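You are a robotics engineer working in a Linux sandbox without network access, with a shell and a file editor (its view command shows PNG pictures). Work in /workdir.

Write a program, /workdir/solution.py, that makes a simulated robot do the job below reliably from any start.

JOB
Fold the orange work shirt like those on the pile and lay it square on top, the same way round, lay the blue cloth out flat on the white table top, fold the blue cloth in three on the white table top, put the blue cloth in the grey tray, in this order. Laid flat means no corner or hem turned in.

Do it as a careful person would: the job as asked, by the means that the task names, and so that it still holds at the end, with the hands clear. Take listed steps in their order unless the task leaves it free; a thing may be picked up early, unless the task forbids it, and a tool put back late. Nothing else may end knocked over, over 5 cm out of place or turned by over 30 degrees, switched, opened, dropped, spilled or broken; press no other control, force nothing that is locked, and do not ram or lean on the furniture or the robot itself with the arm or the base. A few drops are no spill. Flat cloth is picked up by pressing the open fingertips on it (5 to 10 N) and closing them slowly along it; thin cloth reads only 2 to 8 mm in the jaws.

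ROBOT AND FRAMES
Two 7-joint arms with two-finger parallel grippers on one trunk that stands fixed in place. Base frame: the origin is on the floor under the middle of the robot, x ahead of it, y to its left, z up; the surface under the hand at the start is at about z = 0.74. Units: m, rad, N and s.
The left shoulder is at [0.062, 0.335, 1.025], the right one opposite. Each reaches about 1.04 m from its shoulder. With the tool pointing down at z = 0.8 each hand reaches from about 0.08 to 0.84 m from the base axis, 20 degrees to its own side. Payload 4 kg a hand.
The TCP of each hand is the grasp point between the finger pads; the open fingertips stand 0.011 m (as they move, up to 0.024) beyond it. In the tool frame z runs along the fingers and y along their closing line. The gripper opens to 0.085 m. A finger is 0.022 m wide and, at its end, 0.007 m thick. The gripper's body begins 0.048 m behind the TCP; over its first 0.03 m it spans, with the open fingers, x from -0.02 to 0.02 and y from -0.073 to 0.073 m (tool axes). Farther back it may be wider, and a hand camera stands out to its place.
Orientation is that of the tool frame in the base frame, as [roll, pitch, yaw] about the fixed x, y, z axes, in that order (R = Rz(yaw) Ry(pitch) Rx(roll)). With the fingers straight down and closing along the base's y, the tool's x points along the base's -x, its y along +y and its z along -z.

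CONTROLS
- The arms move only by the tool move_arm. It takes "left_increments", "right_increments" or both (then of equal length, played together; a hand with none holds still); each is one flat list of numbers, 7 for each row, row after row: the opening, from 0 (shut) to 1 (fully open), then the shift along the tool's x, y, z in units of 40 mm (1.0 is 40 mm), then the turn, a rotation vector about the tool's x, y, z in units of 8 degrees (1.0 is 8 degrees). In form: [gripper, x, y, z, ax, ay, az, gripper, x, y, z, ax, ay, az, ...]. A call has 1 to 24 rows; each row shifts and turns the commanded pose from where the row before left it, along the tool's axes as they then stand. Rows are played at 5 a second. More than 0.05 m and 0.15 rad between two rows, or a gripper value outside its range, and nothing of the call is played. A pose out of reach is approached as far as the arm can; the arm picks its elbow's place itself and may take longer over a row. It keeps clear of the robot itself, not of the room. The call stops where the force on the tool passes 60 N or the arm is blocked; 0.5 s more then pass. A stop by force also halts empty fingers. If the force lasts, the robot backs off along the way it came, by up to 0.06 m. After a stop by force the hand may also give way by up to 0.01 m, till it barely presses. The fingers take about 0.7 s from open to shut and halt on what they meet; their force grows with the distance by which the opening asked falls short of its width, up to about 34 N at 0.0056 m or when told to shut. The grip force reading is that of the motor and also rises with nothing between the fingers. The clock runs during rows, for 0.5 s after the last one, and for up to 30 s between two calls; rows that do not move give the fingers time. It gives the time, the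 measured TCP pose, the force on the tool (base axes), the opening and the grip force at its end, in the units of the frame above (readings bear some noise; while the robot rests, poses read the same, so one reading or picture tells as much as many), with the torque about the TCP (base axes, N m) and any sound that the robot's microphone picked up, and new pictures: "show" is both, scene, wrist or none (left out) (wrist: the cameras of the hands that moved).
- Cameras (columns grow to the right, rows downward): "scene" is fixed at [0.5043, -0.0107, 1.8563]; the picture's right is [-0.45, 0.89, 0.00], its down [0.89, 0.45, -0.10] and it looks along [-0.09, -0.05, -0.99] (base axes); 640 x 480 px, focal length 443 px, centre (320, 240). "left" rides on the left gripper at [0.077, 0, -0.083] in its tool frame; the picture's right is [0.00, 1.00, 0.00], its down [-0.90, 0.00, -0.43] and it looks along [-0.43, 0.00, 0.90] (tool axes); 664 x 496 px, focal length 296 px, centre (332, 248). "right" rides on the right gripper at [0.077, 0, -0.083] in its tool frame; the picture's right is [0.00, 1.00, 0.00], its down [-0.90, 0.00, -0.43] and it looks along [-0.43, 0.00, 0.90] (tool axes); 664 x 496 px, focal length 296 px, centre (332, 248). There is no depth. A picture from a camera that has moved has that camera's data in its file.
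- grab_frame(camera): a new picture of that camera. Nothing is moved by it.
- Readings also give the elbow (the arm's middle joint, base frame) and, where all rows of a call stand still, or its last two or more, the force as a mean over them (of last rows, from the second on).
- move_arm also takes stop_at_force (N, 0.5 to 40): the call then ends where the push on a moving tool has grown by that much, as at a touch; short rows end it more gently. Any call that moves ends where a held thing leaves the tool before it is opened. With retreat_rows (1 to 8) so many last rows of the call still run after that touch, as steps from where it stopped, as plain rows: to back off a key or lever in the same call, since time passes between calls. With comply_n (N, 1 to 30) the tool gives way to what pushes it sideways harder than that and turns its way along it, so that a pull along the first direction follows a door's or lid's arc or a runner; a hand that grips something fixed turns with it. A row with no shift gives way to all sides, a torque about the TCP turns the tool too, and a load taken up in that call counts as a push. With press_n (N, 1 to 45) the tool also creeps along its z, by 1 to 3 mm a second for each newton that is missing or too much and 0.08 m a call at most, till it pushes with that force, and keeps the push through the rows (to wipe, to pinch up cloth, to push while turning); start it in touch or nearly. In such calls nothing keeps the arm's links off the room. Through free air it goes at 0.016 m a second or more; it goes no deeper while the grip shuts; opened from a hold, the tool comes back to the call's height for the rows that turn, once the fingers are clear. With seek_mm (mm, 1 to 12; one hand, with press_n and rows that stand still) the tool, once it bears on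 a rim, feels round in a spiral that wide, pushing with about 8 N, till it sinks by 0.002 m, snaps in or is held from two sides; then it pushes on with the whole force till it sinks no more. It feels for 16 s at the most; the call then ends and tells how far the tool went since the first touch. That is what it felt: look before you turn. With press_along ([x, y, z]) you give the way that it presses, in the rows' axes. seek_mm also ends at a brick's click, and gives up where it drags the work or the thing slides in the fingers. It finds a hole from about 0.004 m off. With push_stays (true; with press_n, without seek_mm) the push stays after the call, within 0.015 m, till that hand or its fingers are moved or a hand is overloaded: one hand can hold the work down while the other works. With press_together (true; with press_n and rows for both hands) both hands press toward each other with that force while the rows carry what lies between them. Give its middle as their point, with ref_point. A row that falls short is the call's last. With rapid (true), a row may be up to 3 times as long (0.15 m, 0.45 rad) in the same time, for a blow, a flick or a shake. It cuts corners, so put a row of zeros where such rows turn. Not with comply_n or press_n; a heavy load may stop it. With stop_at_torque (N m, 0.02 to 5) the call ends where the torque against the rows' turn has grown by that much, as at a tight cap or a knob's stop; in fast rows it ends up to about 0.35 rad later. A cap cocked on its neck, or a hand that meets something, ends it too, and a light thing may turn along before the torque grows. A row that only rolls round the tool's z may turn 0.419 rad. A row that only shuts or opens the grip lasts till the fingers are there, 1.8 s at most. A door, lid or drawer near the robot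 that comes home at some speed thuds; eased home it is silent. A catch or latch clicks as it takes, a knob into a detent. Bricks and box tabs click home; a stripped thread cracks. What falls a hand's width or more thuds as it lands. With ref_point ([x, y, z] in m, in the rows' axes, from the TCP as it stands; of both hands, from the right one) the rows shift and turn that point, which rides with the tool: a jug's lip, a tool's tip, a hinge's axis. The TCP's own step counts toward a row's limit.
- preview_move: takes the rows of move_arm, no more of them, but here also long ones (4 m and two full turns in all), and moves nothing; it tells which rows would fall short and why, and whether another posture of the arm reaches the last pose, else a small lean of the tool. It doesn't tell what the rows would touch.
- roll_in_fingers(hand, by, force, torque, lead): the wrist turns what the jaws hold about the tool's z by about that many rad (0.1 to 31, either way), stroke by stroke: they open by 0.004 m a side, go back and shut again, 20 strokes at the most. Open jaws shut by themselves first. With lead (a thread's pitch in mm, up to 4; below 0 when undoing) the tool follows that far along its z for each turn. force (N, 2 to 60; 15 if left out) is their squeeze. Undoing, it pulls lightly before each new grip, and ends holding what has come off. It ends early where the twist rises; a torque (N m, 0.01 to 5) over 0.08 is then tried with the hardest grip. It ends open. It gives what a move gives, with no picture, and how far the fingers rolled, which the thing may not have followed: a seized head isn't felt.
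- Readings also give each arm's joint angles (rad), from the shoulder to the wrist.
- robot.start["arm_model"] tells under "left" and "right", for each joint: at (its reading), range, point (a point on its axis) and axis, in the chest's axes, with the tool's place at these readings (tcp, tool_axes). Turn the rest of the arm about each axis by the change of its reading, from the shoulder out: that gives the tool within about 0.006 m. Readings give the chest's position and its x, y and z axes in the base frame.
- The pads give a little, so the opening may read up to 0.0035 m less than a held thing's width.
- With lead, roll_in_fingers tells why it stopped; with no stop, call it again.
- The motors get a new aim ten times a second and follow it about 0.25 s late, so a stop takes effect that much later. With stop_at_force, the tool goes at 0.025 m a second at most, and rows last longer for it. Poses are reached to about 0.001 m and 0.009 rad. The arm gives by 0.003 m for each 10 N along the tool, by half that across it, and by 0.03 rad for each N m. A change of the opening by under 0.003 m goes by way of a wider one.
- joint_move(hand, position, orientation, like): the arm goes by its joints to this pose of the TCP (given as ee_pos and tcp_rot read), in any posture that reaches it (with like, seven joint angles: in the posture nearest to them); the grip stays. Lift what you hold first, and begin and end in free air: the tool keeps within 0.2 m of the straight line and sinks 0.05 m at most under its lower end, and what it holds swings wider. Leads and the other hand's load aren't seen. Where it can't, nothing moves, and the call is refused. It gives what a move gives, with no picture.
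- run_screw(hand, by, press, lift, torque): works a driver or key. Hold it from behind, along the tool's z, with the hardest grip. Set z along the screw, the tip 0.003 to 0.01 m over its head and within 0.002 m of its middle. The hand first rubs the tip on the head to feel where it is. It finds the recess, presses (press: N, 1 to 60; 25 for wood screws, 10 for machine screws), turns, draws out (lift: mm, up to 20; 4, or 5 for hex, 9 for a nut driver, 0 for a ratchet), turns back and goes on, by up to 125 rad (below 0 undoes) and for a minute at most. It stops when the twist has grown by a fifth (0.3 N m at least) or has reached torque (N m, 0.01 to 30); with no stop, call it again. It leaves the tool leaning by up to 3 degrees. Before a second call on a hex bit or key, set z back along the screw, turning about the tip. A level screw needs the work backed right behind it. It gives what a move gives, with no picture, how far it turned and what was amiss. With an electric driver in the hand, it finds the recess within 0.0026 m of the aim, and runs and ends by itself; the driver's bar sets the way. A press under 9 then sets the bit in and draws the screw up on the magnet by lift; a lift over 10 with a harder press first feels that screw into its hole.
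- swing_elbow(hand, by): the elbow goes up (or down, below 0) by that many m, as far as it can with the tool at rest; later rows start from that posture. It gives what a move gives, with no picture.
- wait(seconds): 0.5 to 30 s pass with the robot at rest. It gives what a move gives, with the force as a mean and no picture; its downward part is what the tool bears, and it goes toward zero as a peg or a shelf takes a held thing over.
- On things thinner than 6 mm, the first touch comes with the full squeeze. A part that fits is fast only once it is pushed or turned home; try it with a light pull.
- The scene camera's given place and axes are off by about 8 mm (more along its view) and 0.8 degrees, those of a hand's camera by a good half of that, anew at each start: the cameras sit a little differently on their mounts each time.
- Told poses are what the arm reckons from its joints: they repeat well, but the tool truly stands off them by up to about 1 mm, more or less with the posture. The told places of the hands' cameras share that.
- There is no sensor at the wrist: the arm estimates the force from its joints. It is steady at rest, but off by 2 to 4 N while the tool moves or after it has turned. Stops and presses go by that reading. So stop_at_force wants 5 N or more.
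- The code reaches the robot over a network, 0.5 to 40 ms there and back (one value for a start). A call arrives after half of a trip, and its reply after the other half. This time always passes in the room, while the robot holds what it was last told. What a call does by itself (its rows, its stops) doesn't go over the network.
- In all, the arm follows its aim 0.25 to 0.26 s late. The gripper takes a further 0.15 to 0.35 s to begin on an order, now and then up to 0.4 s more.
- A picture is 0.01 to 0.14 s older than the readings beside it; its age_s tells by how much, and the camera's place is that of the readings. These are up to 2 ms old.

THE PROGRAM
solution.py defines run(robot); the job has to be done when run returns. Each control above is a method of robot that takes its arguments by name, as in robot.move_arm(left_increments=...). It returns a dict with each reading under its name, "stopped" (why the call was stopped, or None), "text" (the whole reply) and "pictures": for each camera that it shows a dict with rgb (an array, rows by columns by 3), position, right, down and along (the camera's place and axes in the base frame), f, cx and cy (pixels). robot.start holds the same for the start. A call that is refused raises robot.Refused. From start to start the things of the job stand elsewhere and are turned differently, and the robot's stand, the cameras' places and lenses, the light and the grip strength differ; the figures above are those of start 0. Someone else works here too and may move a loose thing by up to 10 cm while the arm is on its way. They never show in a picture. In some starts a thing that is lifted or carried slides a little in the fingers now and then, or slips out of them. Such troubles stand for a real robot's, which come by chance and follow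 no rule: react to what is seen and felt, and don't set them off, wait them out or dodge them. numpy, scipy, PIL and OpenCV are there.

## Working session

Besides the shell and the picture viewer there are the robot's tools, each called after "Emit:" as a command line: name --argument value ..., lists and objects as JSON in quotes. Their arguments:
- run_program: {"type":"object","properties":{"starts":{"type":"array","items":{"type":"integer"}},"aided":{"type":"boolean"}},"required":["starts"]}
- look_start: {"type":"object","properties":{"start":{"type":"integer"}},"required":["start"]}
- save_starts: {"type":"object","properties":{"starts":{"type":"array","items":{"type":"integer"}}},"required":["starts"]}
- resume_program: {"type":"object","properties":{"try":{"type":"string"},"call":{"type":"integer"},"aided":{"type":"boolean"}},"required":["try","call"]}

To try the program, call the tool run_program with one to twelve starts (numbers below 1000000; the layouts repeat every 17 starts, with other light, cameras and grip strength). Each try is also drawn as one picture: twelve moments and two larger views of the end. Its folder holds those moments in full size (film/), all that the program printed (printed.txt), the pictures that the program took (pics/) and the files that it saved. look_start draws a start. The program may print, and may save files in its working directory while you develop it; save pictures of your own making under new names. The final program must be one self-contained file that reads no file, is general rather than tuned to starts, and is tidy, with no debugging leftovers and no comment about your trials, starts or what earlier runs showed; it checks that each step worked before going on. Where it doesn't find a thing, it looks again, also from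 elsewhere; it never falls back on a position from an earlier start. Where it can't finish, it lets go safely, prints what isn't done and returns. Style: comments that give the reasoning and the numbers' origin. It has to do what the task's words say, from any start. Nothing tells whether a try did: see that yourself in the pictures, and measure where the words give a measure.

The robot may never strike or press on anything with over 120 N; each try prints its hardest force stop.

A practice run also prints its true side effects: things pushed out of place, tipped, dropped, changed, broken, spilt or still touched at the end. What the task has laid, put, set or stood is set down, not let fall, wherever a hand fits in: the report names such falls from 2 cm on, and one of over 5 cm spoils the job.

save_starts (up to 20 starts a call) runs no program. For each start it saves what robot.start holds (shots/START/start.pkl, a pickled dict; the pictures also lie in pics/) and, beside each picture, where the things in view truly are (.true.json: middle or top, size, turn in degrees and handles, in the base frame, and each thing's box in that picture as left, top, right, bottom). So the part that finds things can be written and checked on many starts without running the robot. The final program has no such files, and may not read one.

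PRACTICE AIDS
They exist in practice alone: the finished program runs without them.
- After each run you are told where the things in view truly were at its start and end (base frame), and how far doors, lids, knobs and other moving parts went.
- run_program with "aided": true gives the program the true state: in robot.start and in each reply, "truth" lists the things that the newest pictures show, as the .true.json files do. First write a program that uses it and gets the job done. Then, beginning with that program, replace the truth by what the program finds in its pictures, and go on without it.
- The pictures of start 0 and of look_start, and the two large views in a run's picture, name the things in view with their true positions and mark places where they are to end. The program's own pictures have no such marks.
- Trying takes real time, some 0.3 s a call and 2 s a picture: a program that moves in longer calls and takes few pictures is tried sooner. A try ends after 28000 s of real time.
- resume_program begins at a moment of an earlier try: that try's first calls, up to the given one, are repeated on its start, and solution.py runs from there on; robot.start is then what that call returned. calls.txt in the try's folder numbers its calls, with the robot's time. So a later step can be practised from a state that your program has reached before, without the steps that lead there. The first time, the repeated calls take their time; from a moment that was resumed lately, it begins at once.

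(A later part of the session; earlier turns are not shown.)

```bash
cd /workdir; ls; ls runs | tail -8; wc -l src/*.py; cat src/m1_arms.py
```

```text
build.sh
kin.py
last.py
lg.sh
mont.py
pics
rect.py
runs
sheet.py
shots
solution.py
src
start0
t_c.py
t_eyes.py
t_fake.py
t_flat.py
t_plan.py
tmp
tools.py
views.py
028_start35
029_start28
030_start35
031_start28
032_start28
032_start36
032_start37
032_start44
   162 src/base.py
    80 src/dev.py
    24 src/e1.py
    60 src/e2.py
    36 src/e3.py
    68 src/e4.py
    94 src/e5.py
    81 src/e6.py
    30 src/e6p.py
    24 src/e7.py
   292 src/m1_arms.py
   198 src/m2_eyes.py
   221 src/m3_shirt.py
   337 src/m4_cloth.py
     9 src/noshirt.py
     5 src/sig.py
     4 src/v1.py
    10 src/v2.py
     9 src/v3.py
    24 src/x1.py
    21 src/x2.py
    20 src/x3.py
    28 src/x4.py
    15 src/x5.py
    31 src/x6.py
    30 src/x7.py
    22 src/x8.py
    13 src/xlib.py
  1948 total
"""Fold the work shirt onto its pile, then spread the blue cloth, fold it in three and put it in the tray.

Cloth only folds neatly when it is held at two points, and a folded shirt falls open when it is
carried. The pile, though, stands where only the right hand reaches. So the pile is slid in front
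of the robot, the shirt is folded on top of it with both hands, and the pile is slid back.

All places come from the hand cameras, whose pictures are laid out on level planes. Lengths are in
m and angles in rad, in the base frame.
"""
import itertools

import cv2
import numpy as np
from scipy import ndimage
from scipy.spatial.transform import Rotation

LEFT, RIGHT = 'left', 'right'
X, Y, Z = np.eye(3)
QUARTER = np.pi / 2
TABLE = 0.74                    # height of the table top, from the task


class Trouble(Exception):
    """A step went wrong; the message says how."""


# ---------------------------------------------------------------- geometry

def unit(v):
    return v / (np.linalg.norm(v) + 1e-12)


def heading(angle):
    return np.array([np.cos(angle), np.sin(angle), 0.0])


def bearing(v):
    return float(np.arctan2(v[1], v[0]))


def wrap(angle, period=2 * np.pi):
    return (angle + period / 2) % period - period / 2


def turn(axis, angle):
    return Rotation.from_rotvec(axis * angle).as_matrix()


def point(xy, height=0.0):
    """The point so high above the table at xy."""
    return np.array([xy[0], xy[1], TABLE + height])


class Place:
    """An origin on the table with a direction: `along` runs that way and `across` to its left."""

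    def __init__(self, origin, yaw):
        self.origin, self.yaw = point(origin), yaw
        self.along, self.across = heading(yaw), heading(yaw + QUARTER)

    def at(self, along, across=0.0, height=0.0):
        return self.origin + along * self.along + across * self.across + height * Z

    def local(self, points):
        return (np.asarray(points)[..., :2] - self.origin[:2]) @ np.array([self.along[:2], self.across[:2]]).T


# ---------------------------------------------------------------- arms

# From the arm model: the wrist lies 0.31 behind the TCP and can be 0.245 to 0.735 from the shoulder.
SHOULDER = {LEFT: np.array([0.06, 0.33, 1.025]), RIGHT: np.array([0.06, -0.33, 1.025])}
SPAN = (0.28, 0.715)
TIP = 0.023                     # shut fingertips beyond the TCP; all targets below are for this point
WRIST = 0.31 + TIP
JAW = 0.085
CAMERA = np.array([0.077, 0.0, -0.083 - TIP])   # hand camera, from the fingertips, in tool axes
CAMERA_TILT = 0.445             # between its view and the fingers
ELBOW_UP = [0, 0.5, 0, 1.3, 0, 1.2, 0]          # a posture with the wrist roll in mid-range
PRESS = 8                       # N, the middle of what the task gives for picking up cloth
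SMOOTH = 7                      # N, enough to take the cloth along when it is smoothed
EMPTY = 0.0008                  # shut jaws read 0; two thicknesses of cloth read about 0.002


def tool(yaw=0.0, ahead=0.0, left=0.0):
    """Fingers down with the camera on the side `yaw`, then tipped to point ahead and to the left."""
    return turn(X, left) @ turn(-Y, ahead) @ turn(Z, yaw) @ np.diag([1.0, -1.0, -1.0])


def within_reach(hand, tip, rot, level=False):
    """Lean the tool as little as the arm's reach needs; with `level`, both fingertips stay equally high."""
    axes = [rot[:, 1]] if level else []
    for axis in axes + [unit(np.cross(Z, tip - SHOULDER[hand]))]:
        for lean in np.arange(0, 0.95 if axes and axis is axes[0] else 1.5, 0.02):
            for sign in (1, -1):
                leant = turn(axis, sign * lean) @ rot
                if SPAN[0] <= np.linalg.norm(tip - WRIST * leant[:, 2] - SHOULDER[hand]) <= SPAN[1]:
                    return leant
    return rot


def pose(hand, tip, rot, grip=None):
    return tip, within_reach(hand, tip, rot), grip


def easy_yaw(hand, yaw, *moments):
    """Of the two ways round for a grip, the one that keeps the wrist roll farthest from its stops.

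    The roll is in mid-range when the camera faces away from the shoulder. Each moment is a place
    and the turn that the hand will have made there.
    """
    return min((yaw, yaw + np.pi), key=lambda y: max(
        abs(wrap(y + by - bearing(tip - SHOULDER[hand]))) for tip, by in moments))


def other(hand):
    return LEFT if hand == RIGHT else RIGHT


class Arms:
    """Moves the two hands through way points (fingertip place, tool axes, opening; None keeps it)."""

    def __init__(self, robot):
        self.robot = robot
        self.now = dict(robot.start)
        self.grip = {hand: min(1.0, self.gap(hand) / JAW) for hand in SHOULDER}

    def rot(self, hand):
        return Rotation.from_euler('xyz', self.now[hand + '_tcp_rot']).as_matrix()

    def tip(self, hand):
        return np.array(self.now[hand + '_ee_pos']) + TIP * self.rot(hand)[:, 2]

    def gap(self, hand):
        return self.now[hand + '_opening']

    def rows(self, hand, poses):
        """The poses as increments in the tool's axes, each held under the limit for a row."""
        rot = self.rot(hand)
        tcp = self.tip(hand) - TIP * rot[:, 2]
        rows = []
        for tip, goal, grip in poses:
            shift = rot.T @ (tip - TIP * goal[:, 2] - tcp)
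            twist = Rotation.from_matrix(rot.T @ goal).as_rotvec()
            shift *= min(1.0, 0.0495 / (np.linalg.norm(shift) + 1e-9))
            twist *= min(1.0, 0.148 / (np.linalg.norm(twist) + 1e-9))
            rows += [np.clip(grip, 0, 1), *shift / 0.04, *twist / np.radians(8)]
            tcp, rot = tcp + rot @ shift, rot @ turn(twist, 1.0)
        return [float(value) for value in rows]

    def play(self, paths, **options):
        """Play one pose a row, in calls of 24 rows at most. Returns why it stopped, or None."""
        count, first = len(next(iter(paths.values()))), 0
        while first < count:
            calls = -(-(count - first) // 24)
            last = first + -(-(count - first) // calls)
            rows = {hand + '_increments': self.rows(hand, path[first:last]) for hand, path in paths.items()}
            reply = self.robot.move_arm(**rows, **options)
            self.now.update(reply)
            self.grip.update({hand: path[last - 1][2] for hand, path in paths.items()})
            misses = np.max([[np.linalg.norm(self.tip(hand) - tip) for tip, _, _ in path[first:last]]
                             for hand, path in paths.items()], axis=0)
            if reply['stopped']:
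                # Cloth that was let go while pressed is only reported as lost when the open hand lifts.
                if 'held thing' not in reply['stopped'] or any(path[first][2] == 0 for path in paths.values()):
                    return reply['stopped']
                last = first + 1 + int(np.argmin(misses[:-1])) if len(misses) > 1 else last
            elif misses[-1] > 0.015 and 'out of reach' in reply['text']:
                return 'a hand could not reach its place'
            first = last
        return None

    def attempt(self, ways, step=0.045, **options):
        """Take each hand along its way points; the legs of the two hands last equally long."""
        start = {hand: (self.tip(hand), self.rot(hand), self.grip[hand]) for hand in ways}
        paths = {hand: [] for hand in ways}
        for leg in range(max(map(len, ways.values()))):
            end = {hand: tuple(old if new is None else new
                               for old, new in zip(start[hand], way[min(leg, len(way) - 1)]))
                   for hand, way in ways.items()}
            twist = {hand: Rotation.from_matrix(start[hand][1].T @ end[hand][1]).as_rotvec() for hand in ways}
            count = int(np.ceil(max(max(np.linalg.norm(end[hand][0] - start[hand][0]) / step,
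                                        np.linalg.norm(twist[hand]) / 0.14, 1) for hand in ways) - 0.01))
            for hand in ways:
                (tip, rot, grip), (to_tip, _, to_grip) = start[hand], end[hand]
                paths[hand] += [(tip + s * (to_tip - tip), rot @ turn(twist[hand], s), grip + s * (to_grip - grip))
                                for s in np.arange(1, count + 1) / count]
            start = end
        return self.play(paths, **options)

    def move(self, ways, step=0.045):
        why = self.attempt(ways, step)
        if why:
            raise Trouble(why)

    def raised(self, hand, height=0.14):
        """The way point straight above the hand, clear of everything on the table."""
        tip = self.tip(hand)
        return pose(hand, point(tip, max(height, tip[2] - TABLE)), self.rot(hand))

    def aside(self, hand):
        """A way point on the hand's own side, out of the other arm's way."""
        side = 1 if hand == LEFT else -1
        return point((0.45, side * 0.42), 0.22), tool(), None

    def stand_aside(self, hand):
        if np.linalg.norm(self.tip(hand) - self.aside(hand)[0]) > 0.05:
            self.move({hand: [self.raised(hand), self.aside(hand)]})

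    def unwind(self, hand, tip, rot):
        """Go to a pose by the joints, to start from a known posture."""
        tcp = tip - TIP * rot[:, 2]
        self.now.update(self.robot.joint_move(
            hand=hand, position=[float(v) for v in tcp],
            orientation=[float(v) for v in Rotation.from_matrix(rot).as_euler('xyz')], like=ELBOW_UP))

    def picture(self, hand):
        return self.robot.grab_frame(camera=hand)['pictures'][hand]

    def look(self, hand, xy, height=0.48):
        """A picture from straight above xy, with the fingers open and the other hand aside."""
        rot = tool(0, CAMERA_TILT)
        goal = pose(hand, point(xy, height) - rot @ CAMERA, rot, 1.0)
        ways = {hand: [self.raised(hand), goal, goal]}
        spare = other(hand)
        if np.linalg.norm((self.tip(spare) - goal[0])[:2]) < 0.5:
            ways[spare] = [self.raised(spare), self.aside(spare)]
            if abs(self.tip(LEFT)[1] - self.tip(RIGHT)[1]) < 0.2:
                # One hand stands behind the other, so the spare one has to leave first.
                out = self.raised(spare)[0] + 0.2 * Y * np.sign(SHOULDER[spare][1])
                ways[spare].insert(1, pose(spare, out, self.rot(spare)))
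                ways[hand].insert(1, ways[hand][0])
        self.move(ways)
        return self.picture(hand)

    def pinch(self, spots, opening, toward=None, lead=None):
        """Press the open fingertips on the cloth at each (place, tool axes) and shut them along it.

        The finger on the side `toward` stays put, so the cloth on that side is not dragged. The hand
        `lead` takes its place first, for spots where one arm lies across the other.
        """
        ways = {}
        for hand, (tip, rot) in spots.items():
            # A leaning finger is 0.022 wide and the fingers are apart, so a corner of one touches first.
            lowest = 0.011 * abs(rot[2, 0]) + JAW / 2 * opening * abs(rot[2, 1])
            above = pose(hand, tip + 0.08 * Z, rot, opening)
            ways[hand] = [self.raised(hand, 0.1), above, (tip + (lowest + 0.012) * Z, rot, opening),
                          (tip + (lowest + 0.005) * Z, rot, opening)]
            if lead:
                beside = pose(hand, tip + 0.1 * Z + 0.2 * Y * np.sign(SHOULDER[hand][1]), rot, opening)
                ways[hand].insert(1, above if hand == lead else beside)
        self.move(ways)
        self.stroke(toward or dict.fromkeys(spots, 0 * Z), opening, 0.0, PRESS)

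    def stroke(self, toward, first, last, force):
        """Press down and slowly change the opening, while the finger on the side `toward` stays put."""
        downs = [self.rot(hand).T @ -Z for hand in toward]
        if downs[0] @ downs[-1] < 0.97:
            # One call presses only one way in the tools' axes, so hands that lean differently take turns.
            for hand in toward:
                self.stroke({hand: toward[hand]}, first, last, force)
            return
        steps = int(abs(last - first) * JAW / 0.005)
        grips = [first] * 6 + list(np.linspace(first, last, steps + 1)[1:]) + [last]
        why = self.play({hand: [(self.tip(hand) + (first - grip) * JAW / 2 * way, self.rot(hand), grip) for grip in grips]
                         for hand, way in toward.items()},
                        press_n=force, press_along=[float(v) for v in unit(sum(downs))])
        if why:
            raise Trouble(why)

    def smooth(self, toward, opening):
        """Let go by undoing the pinch: opened along the cloth, the fingers draw its ridge flat again."""
        self.stroke(toward, 0.0, opening, SMOOTH)

    def wipe(self, hand, way):
        """Press the shut fingertips on the cloth and draw it along the (place, tool yaw) way points."""
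        tip, rot, _ = pose(hand, way[0][0], tool(way[0][1]))
        lowest = 0.011 * (abs(rot[2, 0]) + abs(rot[2, 1]))
        self.move({hand: [self.raised(hand, 0.1), (tip + 0.07 * Z, rot, 0.0), (tip + (lowest + 0.012) * Z, rot, 0.0),
                          (tip + (lowest + 0.005) * Z, rot, 0.0)]})
        why = self.attempt({hand: [(None, None, None)] * 6}, press_n=PRESS)
        height = self.tip(hand)[2] - TABLE
        why = why or self.attempt({hand: [pose(hand, point(xy, height), tool(yaw)) for xy, yaw in way[1:]]}, press_n=PRESS)
        if why:
            raise Trouble(why)

    def release(self, hands, opening=0.4):
        self.move({hand: [(None, None, opening)] * 2 for hand in hands})

    def holds(self, hands):
        return all(self.gap(hand) > EMPTY for hand in hands)
```

```bash
cd /workdir; cat src/m4_cloth.py
```

```text
# ---------------------------------------------------------------- the blue cloth

SIDE = 0.26                     # of the square cloth, measured in the pictures
DIAGONAL = SIDE * np.sqrt(2)
NIP = 0.42                      # opening for a pinch of one layer, which then rises in a single ridge
WAD = 0.9                       # only a pinch of nearly its whole width takes all layers of the folded cloth
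WAD_GAP = 0.0047                # six thicknesses in the jaws read more than this, four less
FINGER_IN = 0.024               # from a corner, so that both shut fingertips stand on the cloth
HEM_IN = 0.035                  # from a hem, so that it does not curl round a pinch


def look_at_cloth(arms, xy):
    """The cloth's patch, seen whole from above; if it is not at xy, look along the table."""
    for spot in (xy, (0.45, 0.25), (0.5, -0.15), (0.7, 0.2), (0.7, -0.2)):
        for _ in range(3):
            view = View(arms.look(LEFT if spot[1] > 0 else RIGHT, (spot[0] - 0.04, spot[1]), 0.42))
            patch = find_cloth(view)
            if patch is None:
                break
            cells = spread_of(patch)
            middle = (cells.min(0) + cells.max(0)) / 2
            whole = view.seen[cv2.dilate(patch.astype(np.uint8), disc(0.004)) > 0].all()
            if whole and np.linalg.norm(middle - spot[:2]) < 0.15:
                return Cloth(patch)
            spot = middle - (0.03, 0)
    raise Trouble('the blue cloth is not to be seen')


class Cloth:
    """What the cloth's patch tells of how it lies."""

    def __init__(self, patch):
        self.cells, self.outline = spread_of(patch), outline_of(patch)
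        self.middle = point(self.cells.mean(0))
        self.share = len(self.cells) * CELL ** 2 / SIDE ** 2
        self.corners = [corner for corner in find_corners(self.outline) if corner.doubt < 3]
        line = self.outline.astype(np.float32)
        middle, self.size, angle = cv2.minAreaRect(line)
        self.place = Place(middle, wrap(np.radians(angle), QUARTER))
        # A ridge that runs out to a hem draws the hem in there.
        hull = cv2.convexHull(line)
        self.dent = max(cv2.pointPolygonTest(hull, (float(x), float(y)), True) for x, y in line[::3])
        # How far the outline falls short of the enclosing rectangle's worst corner, and which that is.
        tips = [point(xy) for xy in cv2.boxPoints((middle, self.size, angle))]
        self.missing, self.worst = max(((((self.outline - tip[:2]) @ unit(self.place.origin - tip)[:2]).min(), tip)
                                        for tip in tips), key=lambda item: item[0])

    def is_flat(self, slack=1.0):
        """The size and shape of the square, within what the camera's errors and the weave's give allow."""
        return (min(self.size) > 0.97 * SIDE and np.ptp(self.size) < 0.008 * slack
                and self.missing < 0.011 * slack and self.dent < 0.006 * slack)

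    def extent(self, place):
        local = place.local(self.cells)
        return np.percentile(local, 0.5, axis=0), np.percentile(local, 99.5, axis=0)


def take(arms, spots, opening, toward=None, least=EMPTY):
    """Pinch the cloth at each spot; a hand that gets less than it should undoes that and tries again, wider."""
    short = toward or dict.fromkeys(spots, 0 * Z)
    for wider in (0.0, 0.08, 0.16, 0.24):
        arms.pinch({hand: spots[hand] for hand in short}, min(1.0, opening + wider), short)
        short = {hand: way for hand, way in short.items() if arms.gap(hand) < least}
        if not short:
            return
        arms.smooth(short, min(1.0, opening + wider))
    raise Trouble('the fingers get no hold of the cloth')


def beyond(tray, points):
    """How far points lie outside the tray's outline."""
    return (np.abs(tray.local(points)) - np.array(TRAY_SIZE) / 2).max(-1)


class Bench:
    """The free part of the table between the pile and the tray, with the place where the cloth is folded."""

    def __init__(self, pile, tray):
        self.tray = tray
        self.near, self.right = pile.at(PILE_NEAR)[0], pile.origin[1] + PILE_HALF
        left = min(tray.at(a * TRAY_SIZE[0] / 2, b * TRAY_SIZE[1] / 2)[1] for a in (1, -1) for b in (1, -1))
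        # However the cloth is turned, its corners then stay 0.05 off the tray and 0.08 off the table's edge.
        self.middle = point((self.near + DIAGONAL / 2 + 0.08, np.clip(left - DIAGONAL / 2 - 0.05, -0.17, -0.06)))

    def suits(self, cloth):
        """Whether both hands reach the flat cloth with little lean, and it lies clear of all else."""
        reach = [np.linalg.norm((cloth.place.at(along, side * (SIDE / 2 - HEM_IN)) - SHOULDER[hand])[:2])
                 for hand, side in ((LEFT, 1), (RIGHT, -1)) for along in (-SIDE / 2, SIDE / 4)]
        near, right = cloth.outline.min(0)
        return (0.27 < min(reach) and max(reach) < 0.76 and near > self.near + 0.02 and right > self.right + 0.03
                and beyond(self.tray, cloth.outline).min() > 0.02)

    def plan_wipe(self, corner, least, trail):
        """The cost, hand and way points of the best stroke from a corner that is at least so long.

        It sets out along the diagonal, so that the cloth is only ever pulled, then bends and runs
        straight again. The cloth swings in behind like a trailer of length `trail`, and should end
        in the middle, square to the robot.
        """
        step, radius = 0.025, 1.3 * trail
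        start = corner.tip + FINGER_IN * corner.inward
        plans = []
        for lead, arc, tail in itertools.product((0.025, 0.075), np.arange(-0.275, 0.28, step), np.arange(0.05, 0.45, step)):
            run = np.arange(0, lead + abs(arc) + tail, step)
            course = bearing(-corner.inward) + np.sign(arc) * np.clip(run - lead, 0, abs(arc)) / radius
            path = start[:2] + step * np.cumsum(np.c_[np.cos(course), np.sin(course)] * (run > 0)[:, None], axis=0)
            lie = np.array(list(itertools.accumulate(course, lambda old, new: old + step / trail * np.sin(new - old))))
            reach, hand = min((np.linalg.norm(path - SHOULDER[hand][:2], axis=1).max(), hand) for hand in SHOULDER)
            faults = (reach - 0.8, self.near + 0.05 - path[:, 0].min(), self.right + 0.1 - path[:, 1].min(),
                      0.05 - beyond(self.tray, path[1:]).min(), least - run[-1])
            middle = point(path[-1]) - (DIAGONAL / 2 - FINGER_IN) * heading(lie[-1])
            cost = (np.linalg.norm(middle - self.middle) + 0.03 * abs(wrap(lie[-1] - QUARTER / 2, QUARTER))
                    + 0.1 * abs(arc) + 0.2 * (0.075 - lead) + 3 * np.maximum(faults, 0).sum())
            # The hand turns with the cloth, about the middle of the wrist's range.
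            yaws = bearing(self.middle - SHOULDER[hand]) + lie - (lie[0] + lie[-1]) / 2
            plans.append((cost, hand, list(zip(map(point, path), yaws))))
        return min(plans, key=lambda plan: plan[0])

    def choose_wipe(self, cloth):
        """The hand and way points of the stroke that does the most good."""
        # A heap follows any bend. An open square turns about a point 0.23 behind its corner, and
        # it wrinkles on a tighter one.
        trail = 0.07 if cloth.share < 0.6 else 0.23
        choices = []
        for corner in cloth.corners:
            # A stroke takes out the slack along its diagonal, and best that next to its corner.
            slack = DIAGONAL - np.ptp(cloth.outline @ corner.inward[:2])
            short = DIAGONAL / 2 - (cloth.middle - corner.tip) @ corner.inward
            # While much is hidden, the pull from a corner whose hems already lie straight runs through all of it.
            gain = 2 * slack + 3 * short + 2 * corner.straight * (cloth.share < 0.85)
            cost, hand, way = self.plan_wipe(corner, 0.05 + 1.5 * slack, trail)
            choices.append((cost - gain + 0.2 * max(corner.doubt - 2, 0), hand, way))
        return min(choices, key=lambda choice: choice[0])[1:]


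def lift_and_trail(arms, tip, way, height, end):
    """Pinch the cloth, lift it until what lies behind hangs free, and lower it along `way` to `end`."""
    hand = RIGHT if max(tip[1], end[1]) < 0.2 else LEFT
    rot = tool(easy_yaw(hand, bearing(way) + QUARTER, (tip, 0), (end, 0)))
    arms.stand_aside(other(hand))
    take(arms, {hand: (tip, within_reach(hand, tip, rot, level=True))}, NIP)
    # The last bit goes straight down, so that the cloth ahead of the fingers is not tucked under.
    arms.move({hand: [pose(hand, tip + height * Z, rot), pose(hand, end + height * (Z - way), rot),
                      pose(hand, end + 0.03 * Z, rot), pose(hand, end + 0.006 * Z, rot)]}, step=0.03)
    arms.smooth({hand: 0 * Z}, NIP)


def let_go(arms):
    """Open both hands where they are and lift them clear."""
    arms.attempt({hand: [(None, None, max(0.5, arms.grip[hand]))] * 2 for hand in SHOULDER})
    arms.attempt({hand: [arms.raised(hand)] for hand in SHOULDER})


def spread_cloth(arms, xy, bench):
    """Draw the cloth over the table by its corners until it lies flat where it can be folded."""
    before, idle = None, 0
    for count in range(24):
        cloth = look_at_cloth(arms, xy)
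        flat = cloth.is_flat(1.0 if count < 12 else 1.5)
        if flat and bench.suits(cloth):
            return cloth
        gained = before is None or cloth.share > before.share + 0.03 or cloth.missing < before.missing - 0.008
        before, idle = cloth, 0 if flat or gained else idle + 1
        try:
            if cloth.corners and idle < 2:
                hand, way = bench.choose_wipe(cloth)
                arms.stand_aside(other(hand))
                arms.wipe(hand, way)
                xy = way[-1][0] + DIAGONAL / 2 * unit(way[-2][0] - way[-1][0])
            elif cloth.share > 0.85:
                # Dragging does not undo a small flap. Lifted from inside, it falls open; the pleat left is drawn out next.
                inward, reach = unit(cloth.middle - cloth.worst), 2 * max(cloth.missing, 0.025) + 0.035
                before, xy = None, cloth.middle
                lift_and_trail(arms, cloth.worst + reach * inward, inward, reach + 0.01, cloth.worst + 1.6 * reach * inward)
            else:
                # Hung from its outermost point and trailed over the table, the cloth shows other corners.
                edge = point(cloth.outline[np.argmax(np.linalg.norm(cloth.outline - cloth.middle[:2], axis=1))])
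                way = unit(edge - cloth.middle)
                before, xy = None, bench.middle
                lift_and_trail(arms, edge - 0.04 * way, way, DIAGONAL, bench.middle + 0.14 * way)
        except Trouble as trouble:
            print(trouble)
            let_go(arms)
    raise Trouble('the cloth would not lie flat')


def fold_in_three(arms, cloth):
    """Pinch up the line a third in from the far hem and carry it to the near hem: the middle third turns
    over on the near one, and the far third comes to lie on top of both."""
    place = cloth.place
    low, high = cloth.extent(place)
    third = (high[0] - low[0]) / 3
    across = {LEFT: high[1] - HEM_IN, RIGHT: low[1] + HEM_IN}

    def grip(hand, along, height):
        tip = place.at(along, across[hand], height)
        return tip, within_reach(hand, tip, tool(place.yaw + (QUARTER if hand == LEFT else -QUARTER)), level=True)

    # Let go, the ridge falls over toward the near hem and adds ROLL to the top layer.
    take(arms, {hand: grip(hand, high[0] - third + ROLL, 0) for hand in across}, NIP, dict.fromkeys(across, -place.along))
    crease, radius = low[0] + third, third + ROLL - NIP * JAW / 2
    # The arc stays inside that radius, or the near third would be dragged along.
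    arc = [(crease + s * radius, h * radius) for s, h in ((0.75, 0.4), (0.35, 0.75), (-0.1, 0.85), (-0.55, 0.6))]
    arms.move({hand: [(*grip(hand, *at), None) for at in arc + [(low[0] + END, 0.014)]] for hand in across}, step=0.02)
    arms.release(across, 0.25)


ROLL, END = 0.013, 0.022


def as_strip(cloth):
    """The Place along a cloth that is folded in three, pointing to the left; or None."""
    # The layers of a fold never lie exactly on each other: allow as much as for a garment.
    if abs(min(cloth.size) - SIDE / 3) > 0.028 or abs(max(cloth.size) - SIDE) > 0.028:
        return None
    low, high = cloth.extent(cloth.place)
    lengthwise = high[0] - low[0] > high[1] - low[1]
    return Place(cloth.place.origin, wrap(cloth.place.yaw + lengthwise * QUARTER, np.pi) + QUARTER)


def look_at_tray(arms, guess):
    for shift in ((0, 0), (-0.1, -0.1), (0.1, -0.1), (0, 0.12)):
        xy = guess.origin[:2] + shift
        picture = arms.look(LEFT, xy - (0.05, 0), 0.45)
        tray, score = find_tray([picture])
        if score > 0.1 and np.linalg.norm(tray.origin[:2] - xy) > 0.08:
            picture = arms.look(LEFT, tray.origin[:2] - (0.05, 0), 0.45)
            tray, score = find_tray([picture])
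        if score > 0.1:
            return tray, picture
    raise Trouble('the tray is not to be seen')


def slide_tray(arms, tray, goal):
    """Draw the tray to the goal by the middle of a long wall, and see where it then stands."""
    for _ in range(3):
        wall = min((tray.across * side * (TRAY_SIZE[1] / 2 - 0.002) for side in (1, -1)),
                   key=lambda wall: np.linalg.norm(tray.origin + wall - SHOULDER[LEFT] - 0.2 * X))
        start, end = tray.origin + wall + 0.019 * Z, goal + wall + 0.019 * Z
        rot = within_reach(LEFT, start, tool(easy_yaw(LEFT, tray.yaw, (start, 0), (end, 0))))
        arms.stand_aside(RIGHT)
        arms.move({LEFT: [arms.raised(LEFT), (start + 0.08 * Z, rot, 0.45), (start + 0.03 * Z, rot, 0.45)]})
        # A finger that comes down on the rim ends this move, and the tray is looked at again.
        if not arms.attempt({LEFT: [(start, rot, 0.45)]}, 0.01, stop_at_force=10):
            arms.move({LEFT: [(start, rot, 0.0)] * 2})
            if arms.holds([LEFT]):
                arms.move({LEFT: [(end, rot, 0.0)]}, 0.02)
            arms.release([LEFT], 0.35)
        tray, _ = look_at_tray(arms, Place(arms.tip(LEFT) - wall, tray.yaw))
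        if np.linalg.norm(tray.origin - goal) < 0.02:
            return tray
    raise Trouble('the tray would not slide')


GRIP = SIDE / 2 - 0.04          # the folded cloth is held this far from its middle
ENDS = {LEFT: GRIP, RIGHT: -GRIP}


def facing(tray):
    """The tray's Place, pointing away from the end that the right hand reaches more easily."""
    return Place(tray.origin, wrap(tray.yaw - 1.05, np.pi) + 1.05)


def loading_spot(tray, cloth, bench):
    """The nearest place for the tray at which both hands reach into it all but upright."""
    def cost(shift):
        moved = facing(Place(tray.origin[:2] + shift, tray.yaw))
        # A lean along the tray does no harm, and 0.3 rad of it brings the wrist 0.1 nearer.
        reach = max(min(np.linalg.norm((moved.at(along + lean) - SHOULDER[hand])[:2]) for lean in (-0.1, 0, 0.1))
                    for hand, along in ENDS.items())
        room = min(beyond(Place(tray.origin[:2] + share * shift, tray.yaw), cloth.outline).min() for share in (0.5, 1))
        near = moved.origin[0] - np.abs([moved.along[0], moved.across[0]]) @ TRAY_SIZE / 2
        return np.linalg.norm(shift) + 10 * np.maximum([reach - 0.705, 0.02 - room, bench.near - near], 0).sum()

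    shifts = map(np.array, itertools.product(np.arange(-10, 5) * 0.025, np.arange(-14, 1) * 0.025))
    return point(tray.origin[:2] + min(shifts, key=cost))


def put_in_tray(arms, strip, tray):
    """Gather both ends of the folded cloth, carry it level, and smooth the ends out again in the tray."""
    tray = facing(tray)
    by = wrap(tray.yaw - strip.yaw)
    yaws = {hand: easy_yaw(hand, strip.yaw, (strip.at(along), 0), (tray.at(along), by)) - strip.yaw
            for hand, along in ENDS.items()}

    def grip(hand, place, height=0.0):
        tip = place.at(ENDS[hand], 0, height)
        return tip, within_reach(hand, tip, tool(place.yaw + yaws[hand]), level=True)

    def carry(way, step):
        arms.move({hand: [(*grip(hand, *at), None) for at in way] for hand in ENDS}, step)
        if not arms.holds(ENDS):
            raise Trouble('the cloth slipped from the fingers')

    take(arms, {hand: grip(hand, strip) for hand in ENDS}, WAD, least=WAD_GAP)
    between = [Place(strip.origin + s * (tray.origin - strip.origin), strip.yaw + s * by) for s in (0.25, 0.5, 0.75, 1)]
    carry([(strip, 0.09)] + [(place, 0.12) for place in between], 0.035)
    # The cloth hides part of the tray from here, so only a clear shift of the tray is believed.
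    seen, score = find_tray([arms.picture(hand) for hand in ENDS])
    if score > 0.1 and np.linalg.norm(seen.origin - tray.origin) > 0.03:
        tray = Place(seen.origin, tray.yaw + wrap(seen.yaw - tray.yaw, np.pi))
        carry([(tray, 0.12)], 0.035)
    carry([(tray, 0.014)], 0.02)
    arms.smooth(dict.fromkeys(ENDS, 0 * Z), WAD)


def do_cloth(arms, pile):
    picture = arms.look(LEFT, (0.45, 0.24), 0.52)
    patch = find_cloth(View(picture))
    xy = spread_of(patch).mean(0) if patch is not None else (0.45, 0.1)
    tray, _ = find_tray([picture])
    bench = Bench(pile, tray)
    cloth = spread_cloth(arms, xy, bench)
    fold_in_three(arms, cloth)
    cloth = look_at_cloth(arms, cloth.middle)
    if as_strip(cloth) is None:
        raise Trouble('the cloth is not folded in three')
    home, _ = look_at_tray(arms, tray)
    tray, spot = home, loading_spot(home, cloth, bench)
    if np.linalg.norm(spot - home.origin) > 0.01:
        tray = slide_tray(arms, tray, spot)
    put_in_tray(arms, as_strip(cloth), tray)
    tray, _ = look_at_tray(arms, tray)
    if np.linalg.norm(tray.origin - home.origin) > 0.02:
        slide_tray(arms, tray, home.origin)


def run(robot):
    arms = Arms(robot)
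    rot = tool(0, CAMERA_TILT + 0.2)
    for hand, y in ((LEFT, 0.27), (RIGHT, -0.47)):
        arms.unwind(hand, point((0.42, y), 0.55) - rot @ CAMERA, rot)
    try:
        do_cloth(arms, do_shirt(arms))
    except Trouble as trouble:
        print('Not done:', trouble)
        let_go(arms)
```

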